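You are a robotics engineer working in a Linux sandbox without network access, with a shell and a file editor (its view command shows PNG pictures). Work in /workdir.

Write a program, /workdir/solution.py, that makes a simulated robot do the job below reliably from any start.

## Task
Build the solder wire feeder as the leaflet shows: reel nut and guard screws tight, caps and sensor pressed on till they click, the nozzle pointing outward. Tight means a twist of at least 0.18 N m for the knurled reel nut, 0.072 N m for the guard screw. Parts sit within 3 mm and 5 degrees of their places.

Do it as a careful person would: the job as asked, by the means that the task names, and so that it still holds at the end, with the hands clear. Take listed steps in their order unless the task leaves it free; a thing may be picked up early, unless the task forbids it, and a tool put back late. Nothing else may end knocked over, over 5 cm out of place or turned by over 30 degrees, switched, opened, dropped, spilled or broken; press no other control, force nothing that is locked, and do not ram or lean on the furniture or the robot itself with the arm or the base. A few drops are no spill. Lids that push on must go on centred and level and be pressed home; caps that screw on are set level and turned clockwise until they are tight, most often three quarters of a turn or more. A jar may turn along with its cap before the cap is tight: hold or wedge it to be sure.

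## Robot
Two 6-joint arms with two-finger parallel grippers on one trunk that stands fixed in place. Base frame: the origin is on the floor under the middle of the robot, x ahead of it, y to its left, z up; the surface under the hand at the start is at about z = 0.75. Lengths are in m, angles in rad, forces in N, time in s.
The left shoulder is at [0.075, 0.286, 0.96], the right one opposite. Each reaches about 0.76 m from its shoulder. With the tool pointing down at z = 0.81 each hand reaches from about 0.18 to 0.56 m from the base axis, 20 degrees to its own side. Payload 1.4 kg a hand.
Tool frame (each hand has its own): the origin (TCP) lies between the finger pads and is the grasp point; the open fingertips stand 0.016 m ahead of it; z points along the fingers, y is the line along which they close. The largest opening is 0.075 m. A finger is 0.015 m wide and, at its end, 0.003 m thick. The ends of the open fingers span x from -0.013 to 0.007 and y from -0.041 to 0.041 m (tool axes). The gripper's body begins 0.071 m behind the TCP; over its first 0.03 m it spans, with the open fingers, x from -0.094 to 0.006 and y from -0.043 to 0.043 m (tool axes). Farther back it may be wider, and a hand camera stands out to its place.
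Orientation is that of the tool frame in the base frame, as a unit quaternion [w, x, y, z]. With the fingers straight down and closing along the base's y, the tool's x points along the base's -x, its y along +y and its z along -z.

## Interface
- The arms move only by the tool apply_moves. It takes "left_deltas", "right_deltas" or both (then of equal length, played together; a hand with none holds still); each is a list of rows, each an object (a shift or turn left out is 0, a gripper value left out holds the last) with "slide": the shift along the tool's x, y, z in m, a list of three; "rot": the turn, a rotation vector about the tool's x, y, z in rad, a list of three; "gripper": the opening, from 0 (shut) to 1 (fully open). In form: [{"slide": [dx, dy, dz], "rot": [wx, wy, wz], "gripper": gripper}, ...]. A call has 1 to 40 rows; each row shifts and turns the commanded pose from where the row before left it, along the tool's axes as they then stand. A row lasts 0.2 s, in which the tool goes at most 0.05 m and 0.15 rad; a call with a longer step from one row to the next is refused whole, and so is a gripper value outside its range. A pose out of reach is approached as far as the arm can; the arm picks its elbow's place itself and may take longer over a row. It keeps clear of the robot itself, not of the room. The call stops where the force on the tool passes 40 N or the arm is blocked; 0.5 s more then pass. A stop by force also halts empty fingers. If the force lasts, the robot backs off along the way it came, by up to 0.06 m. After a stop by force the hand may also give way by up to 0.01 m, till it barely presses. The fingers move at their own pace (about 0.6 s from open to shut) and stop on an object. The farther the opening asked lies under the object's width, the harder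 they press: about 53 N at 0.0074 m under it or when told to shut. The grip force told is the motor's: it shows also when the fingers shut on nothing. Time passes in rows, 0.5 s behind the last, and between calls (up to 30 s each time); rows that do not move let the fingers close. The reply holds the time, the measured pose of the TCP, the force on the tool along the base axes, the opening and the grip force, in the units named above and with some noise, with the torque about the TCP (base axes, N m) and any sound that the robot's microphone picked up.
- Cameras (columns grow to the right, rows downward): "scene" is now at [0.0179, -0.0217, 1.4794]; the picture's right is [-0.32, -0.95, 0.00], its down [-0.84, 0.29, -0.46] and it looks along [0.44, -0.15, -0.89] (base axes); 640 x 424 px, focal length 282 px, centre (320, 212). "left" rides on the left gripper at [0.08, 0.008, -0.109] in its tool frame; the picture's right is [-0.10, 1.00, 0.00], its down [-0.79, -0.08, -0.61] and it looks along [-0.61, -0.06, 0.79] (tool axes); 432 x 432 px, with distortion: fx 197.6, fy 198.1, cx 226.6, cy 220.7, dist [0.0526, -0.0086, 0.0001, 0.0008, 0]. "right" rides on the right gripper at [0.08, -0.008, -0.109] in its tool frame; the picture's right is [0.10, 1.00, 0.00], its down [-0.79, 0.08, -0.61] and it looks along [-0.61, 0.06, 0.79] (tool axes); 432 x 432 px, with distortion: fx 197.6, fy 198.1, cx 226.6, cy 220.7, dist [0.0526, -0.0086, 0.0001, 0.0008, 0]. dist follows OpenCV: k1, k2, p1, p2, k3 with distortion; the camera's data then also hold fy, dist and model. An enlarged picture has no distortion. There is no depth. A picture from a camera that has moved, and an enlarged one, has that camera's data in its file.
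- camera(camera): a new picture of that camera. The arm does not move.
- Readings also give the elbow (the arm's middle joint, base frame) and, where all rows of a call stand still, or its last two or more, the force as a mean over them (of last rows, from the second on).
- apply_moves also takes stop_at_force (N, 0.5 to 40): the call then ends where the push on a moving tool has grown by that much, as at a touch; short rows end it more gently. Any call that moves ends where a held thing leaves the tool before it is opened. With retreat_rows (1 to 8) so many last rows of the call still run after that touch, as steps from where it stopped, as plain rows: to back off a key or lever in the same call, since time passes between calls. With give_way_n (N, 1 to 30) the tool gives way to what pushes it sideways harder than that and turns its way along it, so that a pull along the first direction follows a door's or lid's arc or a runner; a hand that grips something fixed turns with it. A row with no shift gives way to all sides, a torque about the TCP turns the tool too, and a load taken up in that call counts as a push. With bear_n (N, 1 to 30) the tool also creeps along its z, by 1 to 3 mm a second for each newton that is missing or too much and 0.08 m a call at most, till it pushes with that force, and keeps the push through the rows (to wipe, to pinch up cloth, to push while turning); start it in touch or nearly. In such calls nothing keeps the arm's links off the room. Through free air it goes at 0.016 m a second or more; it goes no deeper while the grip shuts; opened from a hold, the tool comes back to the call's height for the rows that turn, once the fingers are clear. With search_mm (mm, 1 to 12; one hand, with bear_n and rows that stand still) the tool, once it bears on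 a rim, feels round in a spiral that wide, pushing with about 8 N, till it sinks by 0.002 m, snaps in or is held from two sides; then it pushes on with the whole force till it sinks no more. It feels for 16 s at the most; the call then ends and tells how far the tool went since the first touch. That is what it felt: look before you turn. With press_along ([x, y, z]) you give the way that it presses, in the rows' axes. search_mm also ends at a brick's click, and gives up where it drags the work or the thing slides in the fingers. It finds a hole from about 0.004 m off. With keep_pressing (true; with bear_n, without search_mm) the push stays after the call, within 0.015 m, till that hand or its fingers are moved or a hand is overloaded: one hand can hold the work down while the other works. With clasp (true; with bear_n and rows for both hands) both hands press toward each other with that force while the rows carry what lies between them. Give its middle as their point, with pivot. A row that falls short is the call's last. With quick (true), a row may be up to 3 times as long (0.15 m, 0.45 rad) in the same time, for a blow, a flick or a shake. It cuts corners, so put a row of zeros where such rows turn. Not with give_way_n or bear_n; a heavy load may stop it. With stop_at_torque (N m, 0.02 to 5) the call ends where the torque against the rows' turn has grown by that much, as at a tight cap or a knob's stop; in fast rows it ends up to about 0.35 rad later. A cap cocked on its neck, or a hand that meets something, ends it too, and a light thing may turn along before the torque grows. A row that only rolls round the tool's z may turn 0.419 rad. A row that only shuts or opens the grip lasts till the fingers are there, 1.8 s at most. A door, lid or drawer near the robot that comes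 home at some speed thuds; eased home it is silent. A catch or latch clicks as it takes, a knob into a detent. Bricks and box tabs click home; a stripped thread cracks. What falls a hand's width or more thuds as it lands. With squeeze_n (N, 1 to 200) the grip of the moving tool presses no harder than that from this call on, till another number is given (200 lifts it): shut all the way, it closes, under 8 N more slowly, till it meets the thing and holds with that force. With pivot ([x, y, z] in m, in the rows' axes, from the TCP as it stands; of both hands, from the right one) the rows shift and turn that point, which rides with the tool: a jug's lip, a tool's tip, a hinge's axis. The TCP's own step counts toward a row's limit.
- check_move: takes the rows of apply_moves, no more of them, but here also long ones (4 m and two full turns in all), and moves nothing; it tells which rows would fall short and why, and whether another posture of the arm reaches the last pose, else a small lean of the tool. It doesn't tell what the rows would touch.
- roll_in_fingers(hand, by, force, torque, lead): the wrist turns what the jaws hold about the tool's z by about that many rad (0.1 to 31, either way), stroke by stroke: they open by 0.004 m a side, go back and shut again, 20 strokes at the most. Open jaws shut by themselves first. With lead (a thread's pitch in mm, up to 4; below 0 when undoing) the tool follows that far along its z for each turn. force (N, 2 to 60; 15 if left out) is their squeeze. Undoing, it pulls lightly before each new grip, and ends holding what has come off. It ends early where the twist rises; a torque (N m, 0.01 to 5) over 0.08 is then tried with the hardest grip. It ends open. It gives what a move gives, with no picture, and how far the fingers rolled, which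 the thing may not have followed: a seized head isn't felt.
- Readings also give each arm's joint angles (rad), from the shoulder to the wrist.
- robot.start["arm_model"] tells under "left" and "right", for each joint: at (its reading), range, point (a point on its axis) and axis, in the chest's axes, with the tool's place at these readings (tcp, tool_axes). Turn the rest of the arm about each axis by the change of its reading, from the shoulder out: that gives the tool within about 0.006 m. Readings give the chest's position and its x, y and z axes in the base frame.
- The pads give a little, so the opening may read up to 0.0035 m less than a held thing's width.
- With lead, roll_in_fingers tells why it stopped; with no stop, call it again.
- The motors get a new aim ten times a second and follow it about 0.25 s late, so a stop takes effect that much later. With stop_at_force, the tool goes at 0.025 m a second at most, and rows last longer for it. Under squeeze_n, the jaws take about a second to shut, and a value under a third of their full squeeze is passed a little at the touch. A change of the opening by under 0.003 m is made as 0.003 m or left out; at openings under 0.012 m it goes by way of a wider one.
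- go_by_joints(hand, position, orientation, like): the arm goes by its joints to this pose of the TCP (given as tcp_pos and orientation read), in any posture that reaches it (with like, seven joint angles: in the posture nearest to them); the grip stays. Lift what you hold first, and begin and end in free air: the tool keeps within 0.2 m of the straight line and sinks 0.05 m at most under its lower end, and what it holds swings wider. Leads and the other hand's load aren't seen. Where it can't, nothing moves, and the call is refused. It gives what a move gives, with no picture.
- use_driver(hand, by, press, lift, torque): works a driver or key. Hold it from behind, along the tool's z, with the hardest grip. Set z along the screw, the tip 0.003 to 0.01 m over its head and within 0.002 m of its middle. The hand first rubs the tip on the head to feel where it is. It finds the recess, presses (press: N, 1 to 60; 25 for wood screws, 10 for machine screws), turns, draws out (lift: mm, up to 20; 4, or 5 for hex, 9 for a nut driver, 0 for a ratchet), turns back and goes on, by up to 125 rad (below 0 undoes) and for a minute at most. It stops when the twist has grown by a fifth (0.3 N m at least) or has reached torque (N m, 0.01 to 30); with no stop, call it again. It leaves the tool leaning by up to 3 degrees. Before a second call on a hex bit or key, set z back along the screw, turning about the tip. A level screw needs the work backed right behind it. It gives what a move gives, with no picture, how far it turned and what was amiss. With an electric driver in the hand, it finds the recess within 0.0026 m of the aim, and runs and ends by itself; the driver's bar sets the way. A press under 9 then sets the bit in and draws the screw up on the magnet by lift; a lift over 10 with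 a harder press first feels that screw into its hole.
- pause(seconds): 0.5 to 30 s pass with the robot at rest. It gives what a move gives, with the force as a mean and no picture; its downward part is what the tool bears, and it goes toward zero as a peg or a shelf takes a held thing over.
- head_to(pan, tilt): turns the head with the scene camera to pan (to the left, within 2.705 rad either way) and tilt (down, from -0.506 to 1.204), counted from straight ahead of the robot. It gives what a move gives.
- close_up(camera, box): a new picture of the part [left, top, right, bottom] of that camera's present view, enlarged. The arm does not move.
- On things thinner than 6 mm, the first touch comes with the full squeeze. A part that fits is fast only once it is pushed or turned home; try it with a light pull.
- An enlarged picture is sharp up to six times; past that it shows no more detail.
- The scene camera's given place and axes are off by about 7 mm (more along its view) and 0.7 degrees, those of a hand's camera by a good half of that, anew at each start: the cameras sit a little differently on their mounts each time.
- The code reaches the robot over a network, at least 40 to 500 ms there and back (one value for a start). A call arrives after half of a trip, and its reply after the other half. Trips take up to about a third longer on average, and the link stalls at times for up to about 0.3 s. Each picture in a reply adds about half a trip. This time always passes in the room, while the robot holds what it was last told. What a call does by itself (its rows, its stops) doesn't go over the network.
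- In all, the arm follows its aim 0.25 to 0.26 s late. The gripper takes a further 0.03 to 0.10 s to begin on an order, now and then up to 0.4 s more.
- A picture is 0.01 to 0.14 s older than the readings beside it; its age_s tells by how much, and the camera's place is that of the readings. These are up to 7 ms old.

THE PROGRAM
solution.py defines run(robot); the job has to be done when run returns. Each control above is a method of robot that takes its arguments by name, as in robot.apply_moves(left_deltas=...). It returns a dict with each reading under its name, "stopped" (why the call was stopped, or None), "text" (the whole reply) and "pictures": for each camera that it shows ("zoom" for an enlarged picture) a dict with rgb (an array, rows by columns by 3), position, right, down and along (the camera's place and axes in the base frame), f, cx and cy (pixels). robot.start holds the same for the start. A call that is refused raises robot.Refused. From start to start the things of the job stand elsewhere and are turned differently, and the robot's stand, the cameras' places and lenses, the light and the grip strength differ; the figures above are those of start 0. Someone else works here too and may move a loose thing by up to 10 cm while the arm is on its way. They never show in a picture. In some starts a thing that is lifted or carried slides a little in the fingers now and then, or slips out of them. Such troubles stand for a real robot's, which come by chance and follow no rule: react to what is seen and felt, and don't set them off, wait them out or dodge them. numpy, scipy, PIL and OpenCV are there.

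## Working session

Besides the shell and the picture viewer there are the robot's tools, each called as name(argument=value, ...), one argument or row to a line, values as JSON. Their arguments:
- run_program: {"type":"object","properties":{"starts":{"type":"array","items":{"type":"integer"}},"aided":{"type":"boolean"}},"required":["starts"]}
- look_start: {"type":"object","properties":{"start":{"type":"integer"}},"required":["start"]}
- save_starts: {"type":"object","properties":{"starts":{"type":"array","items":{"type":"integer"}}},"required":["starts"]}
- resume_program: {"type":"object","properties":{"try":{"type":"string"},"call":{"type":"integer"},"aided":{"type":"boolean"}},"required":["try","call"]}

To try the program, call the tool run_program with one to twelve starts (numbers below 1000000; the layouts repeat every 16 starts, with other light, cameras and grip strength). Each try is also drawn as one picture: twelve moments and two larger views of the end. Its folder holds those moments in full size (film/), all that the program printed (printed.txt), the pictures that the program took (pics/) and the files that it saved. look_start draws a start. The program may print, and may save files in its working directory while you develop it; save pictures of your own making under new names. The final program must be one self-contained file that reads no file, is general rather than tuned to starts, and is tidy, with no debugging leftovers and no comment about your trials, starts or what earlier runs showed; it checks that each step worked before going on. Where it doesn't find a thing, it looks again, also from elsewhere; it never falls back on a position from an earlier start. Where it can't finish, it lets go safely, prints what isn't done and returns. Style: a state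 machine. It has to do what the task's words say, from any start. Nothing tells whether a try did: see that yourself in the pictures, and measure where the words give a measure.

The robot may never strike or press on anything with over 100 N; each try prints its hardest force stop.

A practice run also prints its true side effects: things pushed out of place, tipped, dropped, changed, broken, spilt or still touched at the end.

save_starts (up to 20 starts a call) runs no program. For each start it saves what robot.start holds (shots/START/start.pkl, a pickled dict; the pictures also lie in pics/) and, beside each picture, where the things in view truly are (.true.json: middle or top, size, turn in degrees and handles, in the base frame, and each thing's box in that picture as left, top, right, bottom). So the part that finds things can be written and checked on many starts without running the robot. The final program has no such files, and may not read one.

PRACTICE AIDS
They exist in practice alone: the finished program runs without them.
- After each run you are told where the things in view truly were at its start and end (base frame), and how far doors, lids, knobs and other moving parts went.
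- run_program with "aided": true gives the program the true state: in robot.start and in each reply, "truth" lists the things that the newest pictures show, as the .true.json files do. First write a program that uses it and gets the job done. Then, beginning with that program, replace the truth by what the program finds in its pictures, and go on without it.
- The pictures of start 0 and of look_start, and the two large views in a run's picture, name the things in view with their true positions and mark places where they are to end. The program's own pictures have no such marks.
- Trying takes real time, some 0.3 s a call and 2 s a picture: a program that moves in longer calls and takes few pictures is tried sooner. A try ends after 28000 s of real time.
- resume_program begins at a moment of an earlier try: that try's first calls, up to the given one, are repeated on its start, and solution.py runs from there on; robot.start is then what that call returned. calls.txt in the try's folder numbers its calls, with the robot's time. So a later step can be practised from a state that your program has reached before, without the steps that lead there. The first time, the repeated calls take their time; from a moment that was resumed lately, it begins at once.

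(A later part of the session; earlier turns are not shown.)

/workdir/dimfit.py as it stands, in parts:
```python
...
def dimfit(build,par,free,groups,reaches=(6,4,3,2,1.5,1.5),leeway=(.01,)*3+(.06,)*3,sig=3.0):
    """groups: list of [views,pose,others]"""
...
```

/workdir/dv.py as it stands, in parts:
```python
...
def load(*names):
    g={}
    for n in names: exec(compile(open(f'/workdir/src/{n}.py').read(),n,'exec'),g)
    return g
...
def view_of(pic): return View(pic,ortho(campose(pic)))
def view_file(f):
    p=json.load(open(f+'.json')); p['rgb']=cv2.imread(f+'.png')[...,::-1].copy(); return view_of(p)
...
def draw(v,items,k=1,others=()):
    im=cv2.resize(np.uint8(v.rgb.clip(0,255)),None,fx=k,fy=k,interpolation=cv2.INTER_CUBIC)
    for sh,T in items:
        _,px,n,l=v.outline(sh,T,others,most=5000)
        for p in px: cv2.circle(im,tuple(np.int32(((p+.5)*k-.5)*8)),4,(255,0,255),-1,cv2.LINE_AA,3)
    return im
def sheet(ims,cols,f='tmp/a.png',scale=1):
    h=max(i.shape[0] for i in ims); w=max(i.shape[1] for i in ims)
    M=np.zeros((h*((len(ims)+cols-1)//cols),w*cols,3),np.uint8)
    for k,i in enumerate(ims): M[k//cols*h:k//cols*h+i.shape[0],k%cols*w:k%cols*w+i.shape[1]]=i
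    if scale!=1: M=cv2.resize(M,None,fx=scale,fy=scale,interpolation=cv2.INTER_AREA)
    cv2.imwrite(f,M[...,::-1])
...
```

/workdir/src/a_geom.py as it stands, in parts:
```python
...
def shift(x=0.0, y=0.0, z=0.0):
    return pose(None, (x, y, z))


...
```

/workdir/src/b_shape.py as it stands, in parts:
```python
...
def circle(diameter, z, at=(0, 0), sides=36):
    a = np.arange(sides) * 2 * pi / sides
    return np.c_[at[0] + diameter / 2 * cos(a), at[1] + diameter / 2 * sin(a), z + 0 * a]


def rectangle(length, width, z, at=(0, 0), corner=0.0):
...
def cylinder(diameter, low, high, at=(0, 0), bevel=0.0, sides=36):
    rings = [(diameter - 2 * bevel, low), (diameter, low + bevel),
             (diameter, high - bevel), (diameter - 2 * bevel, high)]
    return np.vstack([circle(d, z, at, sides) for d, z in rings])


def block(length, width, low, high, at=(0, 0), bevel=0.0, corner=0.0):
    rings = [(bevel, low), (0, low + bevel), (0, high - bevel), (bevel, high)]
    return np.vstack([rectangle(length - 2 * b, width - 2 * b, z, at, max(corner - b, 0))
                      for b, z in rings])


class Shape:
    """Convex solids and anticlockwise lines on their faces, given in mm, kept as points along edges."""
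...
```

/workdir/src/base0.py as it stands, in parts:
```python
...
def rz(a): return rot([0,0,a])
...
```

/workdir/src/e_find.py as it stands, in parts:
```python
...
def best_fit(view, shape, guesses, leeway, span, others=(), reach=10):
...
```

View /workdir/tmp/a.png

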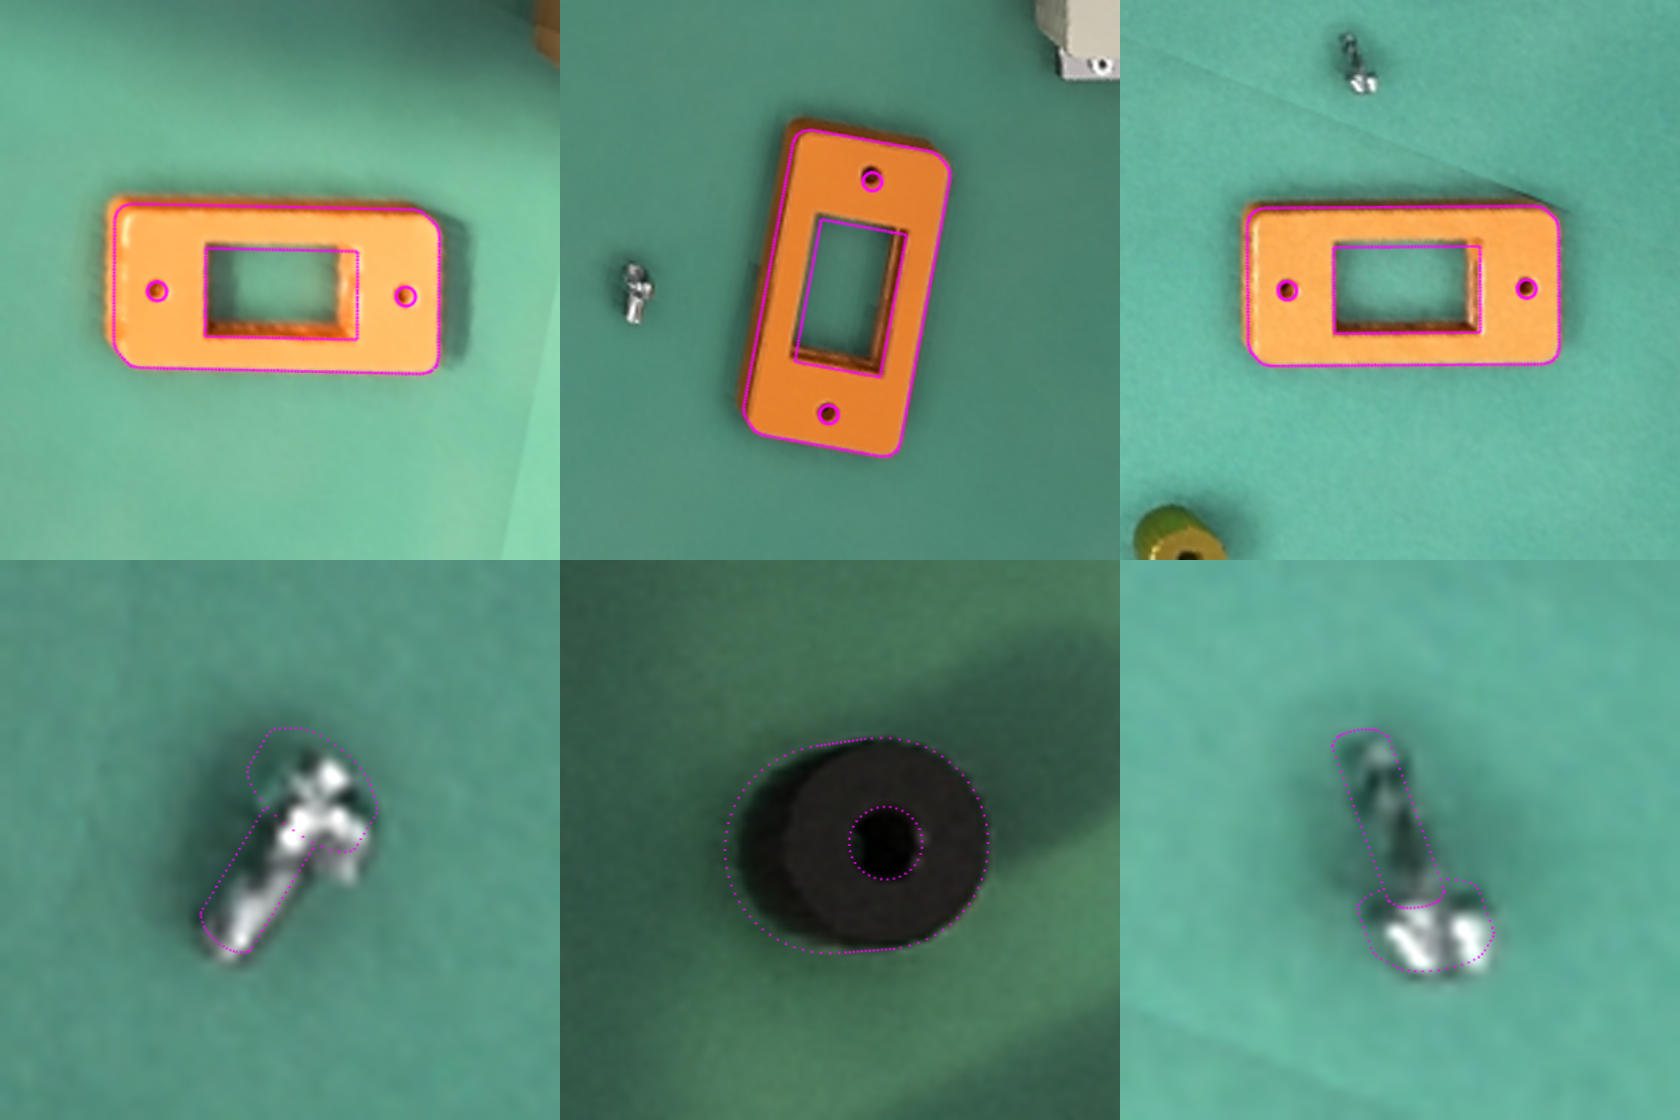

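```bash
cd /workdir; cat > t15.py <<'EOF'
from dv import *
ims=[]
for k in (44,100,105,110):
    v=view_file('runs/007_start13/pics/%03d_zoom'%k); ims.append(np.uint8(255*(v.rgb/255)**(.55 if k==44 else 1)))
S=pickle.load(open('runs/009_start15/shots.pkl','rb'))
ims+=[s['pic']['rgb'] for s in S if s['tag'] in('guard','screw','drive') and 'dist' not in s['pic']]
S=pickle.load(open('runs/009_start31/shots.pkl','rb'))
ims+=[s['pic']['rgb'] for s in S if s['tag'] in('guard',) and 'dist' not in s['pic']]
sheet(ims,4)
EOF
python t15.py
```

```text
(no output)
```

View /workdir/tmp/a.png

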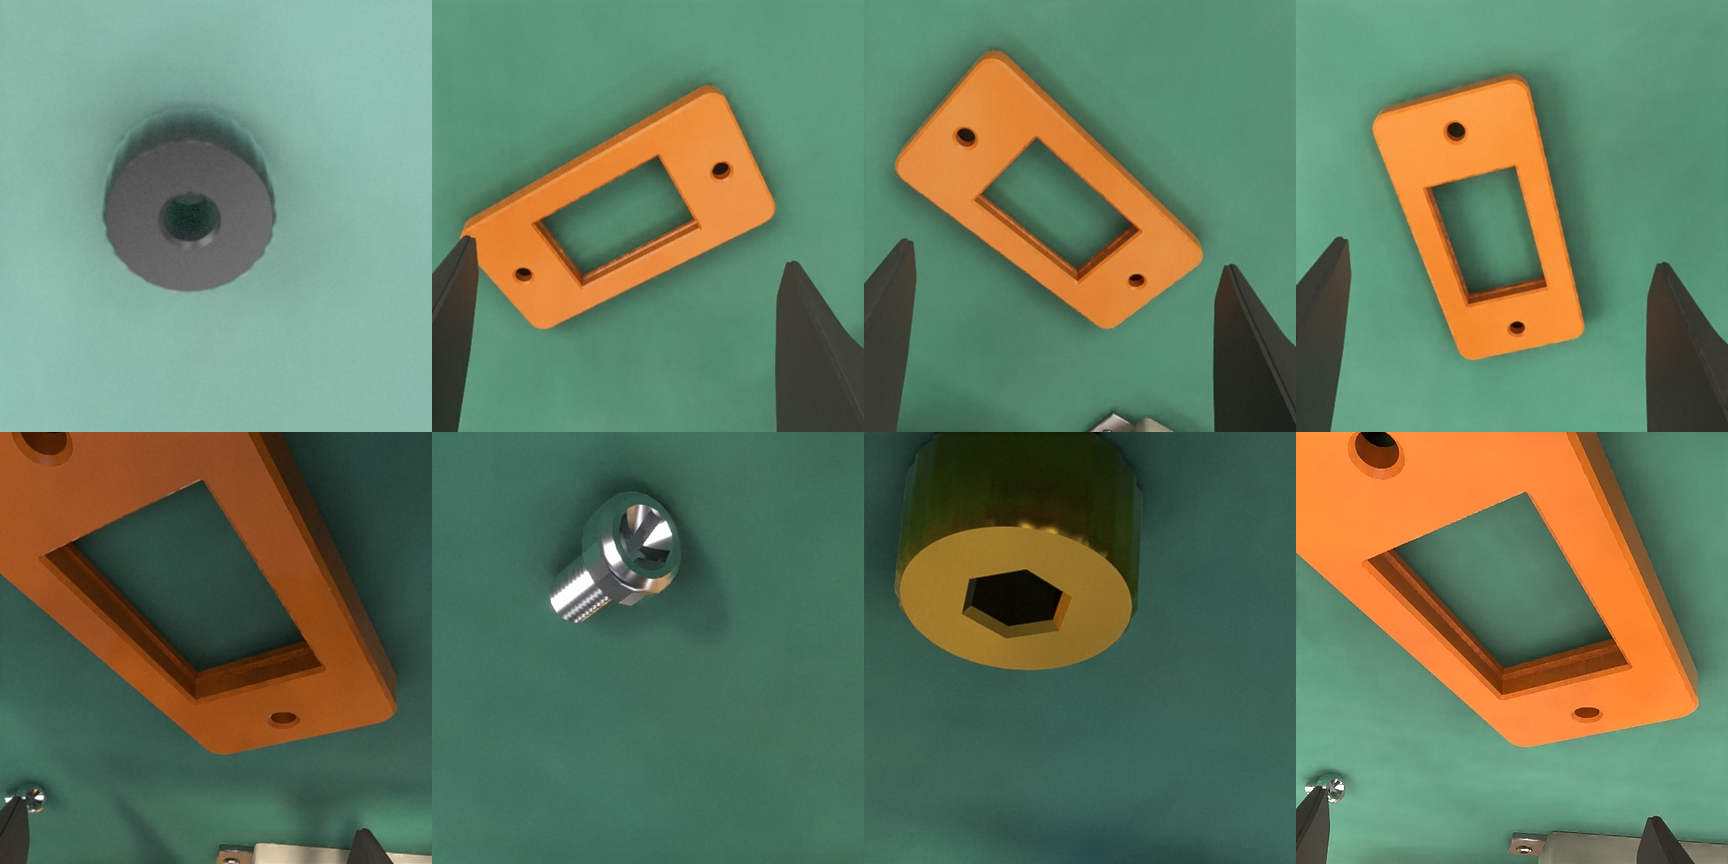

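```bash
cd /workdir; cat > t16.py <<'EOF'
from dimfit import *
D='runs/007_start13/pics/'
def at(x,y,yaw): return shift(x,y,.75)@rz(radians(yaw))
def guard(l,w,h,cr,wl,ww,hole,hy,b): return Shape([block(l,w,0,h,bevel=b,corner=cr)],[rectangle(wl,ww,h),circle(hole,h,(0,hy)),circle(hole,h,(0,-hy))])
def nut(D,h,b,bore,top): return Shape([cylinder(D,0,h,bevel=b)],[circle(bore,h),circle(top,h)])
def drive(D,h,b,bore,top): return Shape([cylinder(D,0,h,bevel=b)],[circle(bore,h,sides=6),circle(top,h)])
def z(st,tag): 
    return [(view_of(s['pic']),s['r']) for s in pickle.load(open(f'runs/009_start{st}/shots.pkl','rb')) if s['tag']==tag and 'dist' not in s['pic']][0]
ims=[]
for f,par,free,L in ((guard,dict(l=46,w=92,h=8,cr=5,wl=26,ww=44,hole=7.2,hy=36,b=.5),'l cr wl ww hole hy b h',[(view_file(D+'%03d_zoom'%k),at(.341,-.512,-5)) for k in(100,105,110)]+[(z(s,'guard')[0],at(.312,-.346,123)) for s in(15,31)]),
  (nut,dict(D=28,h=15,b=.8,bore=9.8,top=26.8),'b bore top',[(view_file(D+'044_zoom'),at(.435,.06,0))]),
  (drive,dict(D=24,h=12,b=.3,bore=12,top=23.6),'D bore top',[(view_file(D+'090_zoom'),at(.49,-.184,-105))]+[(z(s,'drive')[0],at(.31,-.192,-165)) for s in(15,31)])):
    sh=f(**par); G=[]
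    for v,T in L:
        F=best_fit(v,sh,[T],[.01]*3+[.04,.04,.1],.025,reach=14); G.append([[v],F.pose,()]); print(F.quality,end=' ')
    par=dimfit(f,par,free.split(),G,(5,4,3,2,1.5),sig=1.5)
    ims+=[draw(g[0][0],[(f(**par),g[1])]) for g in G]
sheet(ims,5)
EOF
export OMP_NUM_THREADS=1 OPENBLAS_NUM_THREADS=1; python t16.py
```

```text
0.8012179921975532 0.7119494267299166 0.7474092151903496 0.5260269616560942 0.6694053236534727 l=45.52(0.30) cr=4.50(0.33) wl=28.22(0.20) ww=44.39(0.29) hole=5.36(0.11) hy=36.45(0.24) b=-0.64(0.30) h=6.72(0.18) inl 0.98
0.741637267156581 b=0.70(0.10) bore=10.27(0.10) top=27.23(0.09) inl 0.76
0.8938330833528777 0.7495729991808879 0.8409888803234894 D=24.07(0.04) bore=11.78(0.04) top=23.35(0.04) inl 0.85
```

View /workdir/tmp/a.png

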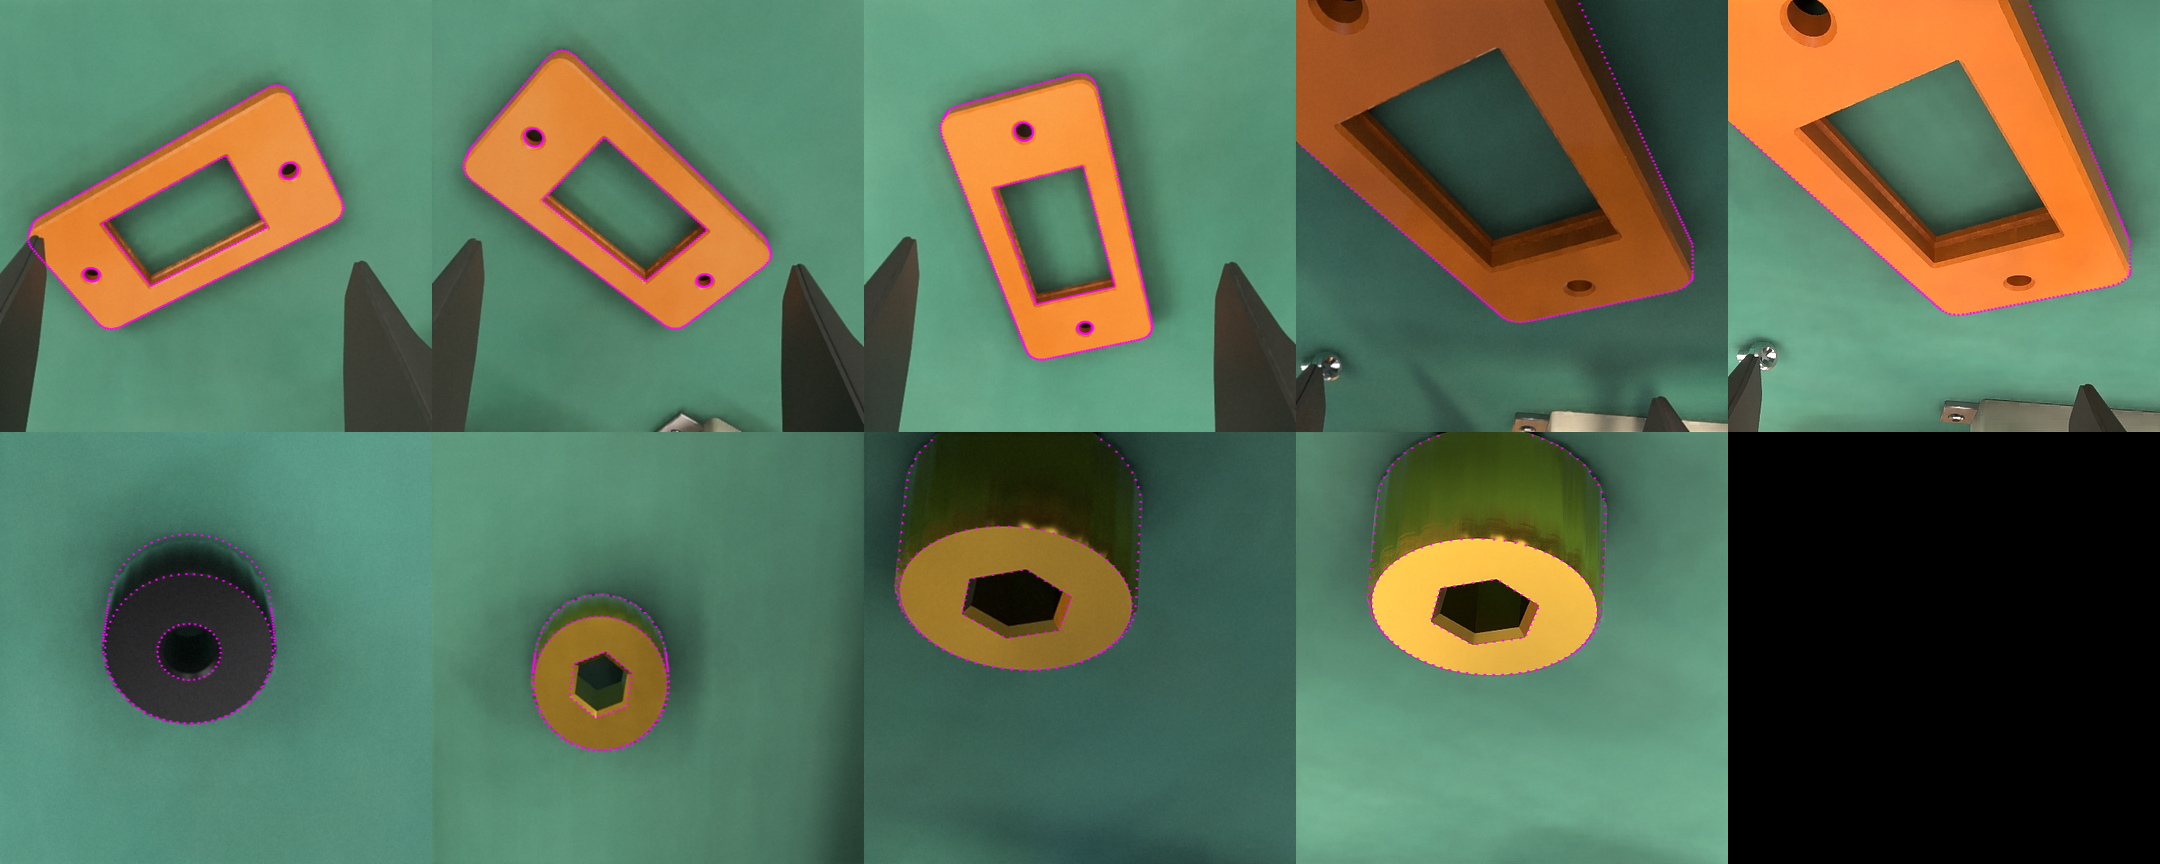

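```bash
cd /workdir && ls -la . src && wc -l src/*.py
```

```text
.:
total 136
drwxr-xr-x  8 agent agent 4096 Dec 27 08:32 .
drwxr-xr-x 22 root  root  4096 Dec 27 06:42 ..
-rw-r--r--  1 agent agent 2506 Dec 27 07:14 dimfit.py
-rw-r--r--  1 agent agent 1470 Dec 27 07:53 dv.py
-rw-r--r--  1 agent agent  327 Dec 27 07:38 exp.py
-rw-r--r--  1 agent agent 1050 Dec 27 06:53 kin0.py
-rw-r--r--  1 agent agent  519 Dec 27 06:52 mont.py
-rw-r--r--  1 agent agent  725 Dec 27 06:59 ortho.py
drwxr-xr-x  2 agent agent 4096 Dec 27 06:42 pics
drwxr-xr-x 28 agent agent 4096 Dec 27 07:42 runs
drwxr-xr-x 18 agent agent 4096 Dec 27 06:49 shots
-rw-r--r--  1 agent agent 4876 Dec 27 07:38 solution.py
drwxr-xr-x  2 agent agent 4096 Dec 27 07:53 src
drwxr-xr-x  3 agent agent 4096 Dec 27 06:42 start0
-rw-r--r--  1 agent agent 1111 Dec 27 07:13 t1.py
-rw-r--r--  1 agent agent 1106 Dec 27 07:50 t10.py
-rw-r--r--  1 agent agent 1167 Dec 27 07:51 t11.py
-rw-r--r--  1 agent agent 1872 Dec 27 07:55 t12.py
-rw-r--r--  1 agent agent  854 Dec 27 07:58 t13.py
-rw-r--r--  1 agent agent  689 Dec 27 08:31 t14.py
-rw-r--r--  1 agent agent  476 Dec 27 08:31 t15.py
-rw-r--r--  1 agent agent 1423 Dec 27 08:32 t16.py
-rw-r--r--  1 agent agent 2381 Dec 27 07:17 t2.py
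-rw-r--r--  1 agent agent  781 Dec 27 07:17 t3.py
-rw-r--r--  1 agent agent 3488 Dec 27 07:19 t4.py
-rw-r--r--  1 agent agent  485 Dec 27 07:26 t5.py
-rw-r--r--  1 agent agent 2678 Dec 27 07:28 t6.py
-rw-r--r--  1 agent agent 1749 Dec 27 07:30 t7.py
-rw-r--r--  1 agent agent 2334 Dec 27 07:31 t8.py
-rw-r--r--  1 agent agent  823 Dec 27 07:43 t9.py
drwxr-xr-x  2 agent agent 4096 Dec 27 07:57 tmp
-rw-r--r--  1 agent agent  951 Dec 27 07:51 truth.py

src:
total 56
drwxr-xr-x 2 agent agent  4096 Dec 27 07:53 .
drwxr-xr-x 8 agent agent  4096 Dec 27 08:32 ..
-rw-r--r-- 1 agent agent  2438 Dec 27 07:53 a_geom.py
-rw-r--r-- 1 agent agent  4675 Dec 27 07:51 b_shape.py
-rw-r--r-- 1 agent agent  4549 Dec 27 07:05 base0.py
-rw-r--r-- 1 agent agent 10809 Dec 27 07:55 c_view.py
-rw-r--r-- 1 agent agent  6307 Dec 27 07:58 d_models.py
-rw-r--r-- 1 agent agent  6229 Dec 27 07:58 e_find.py
   92 src/a_geom.py
   94 src/b_shape.py
   99 src/base0.py
  208 src/c_view.py
  110 src/d_models.py
  119 src/e_find.py
  722 total
```

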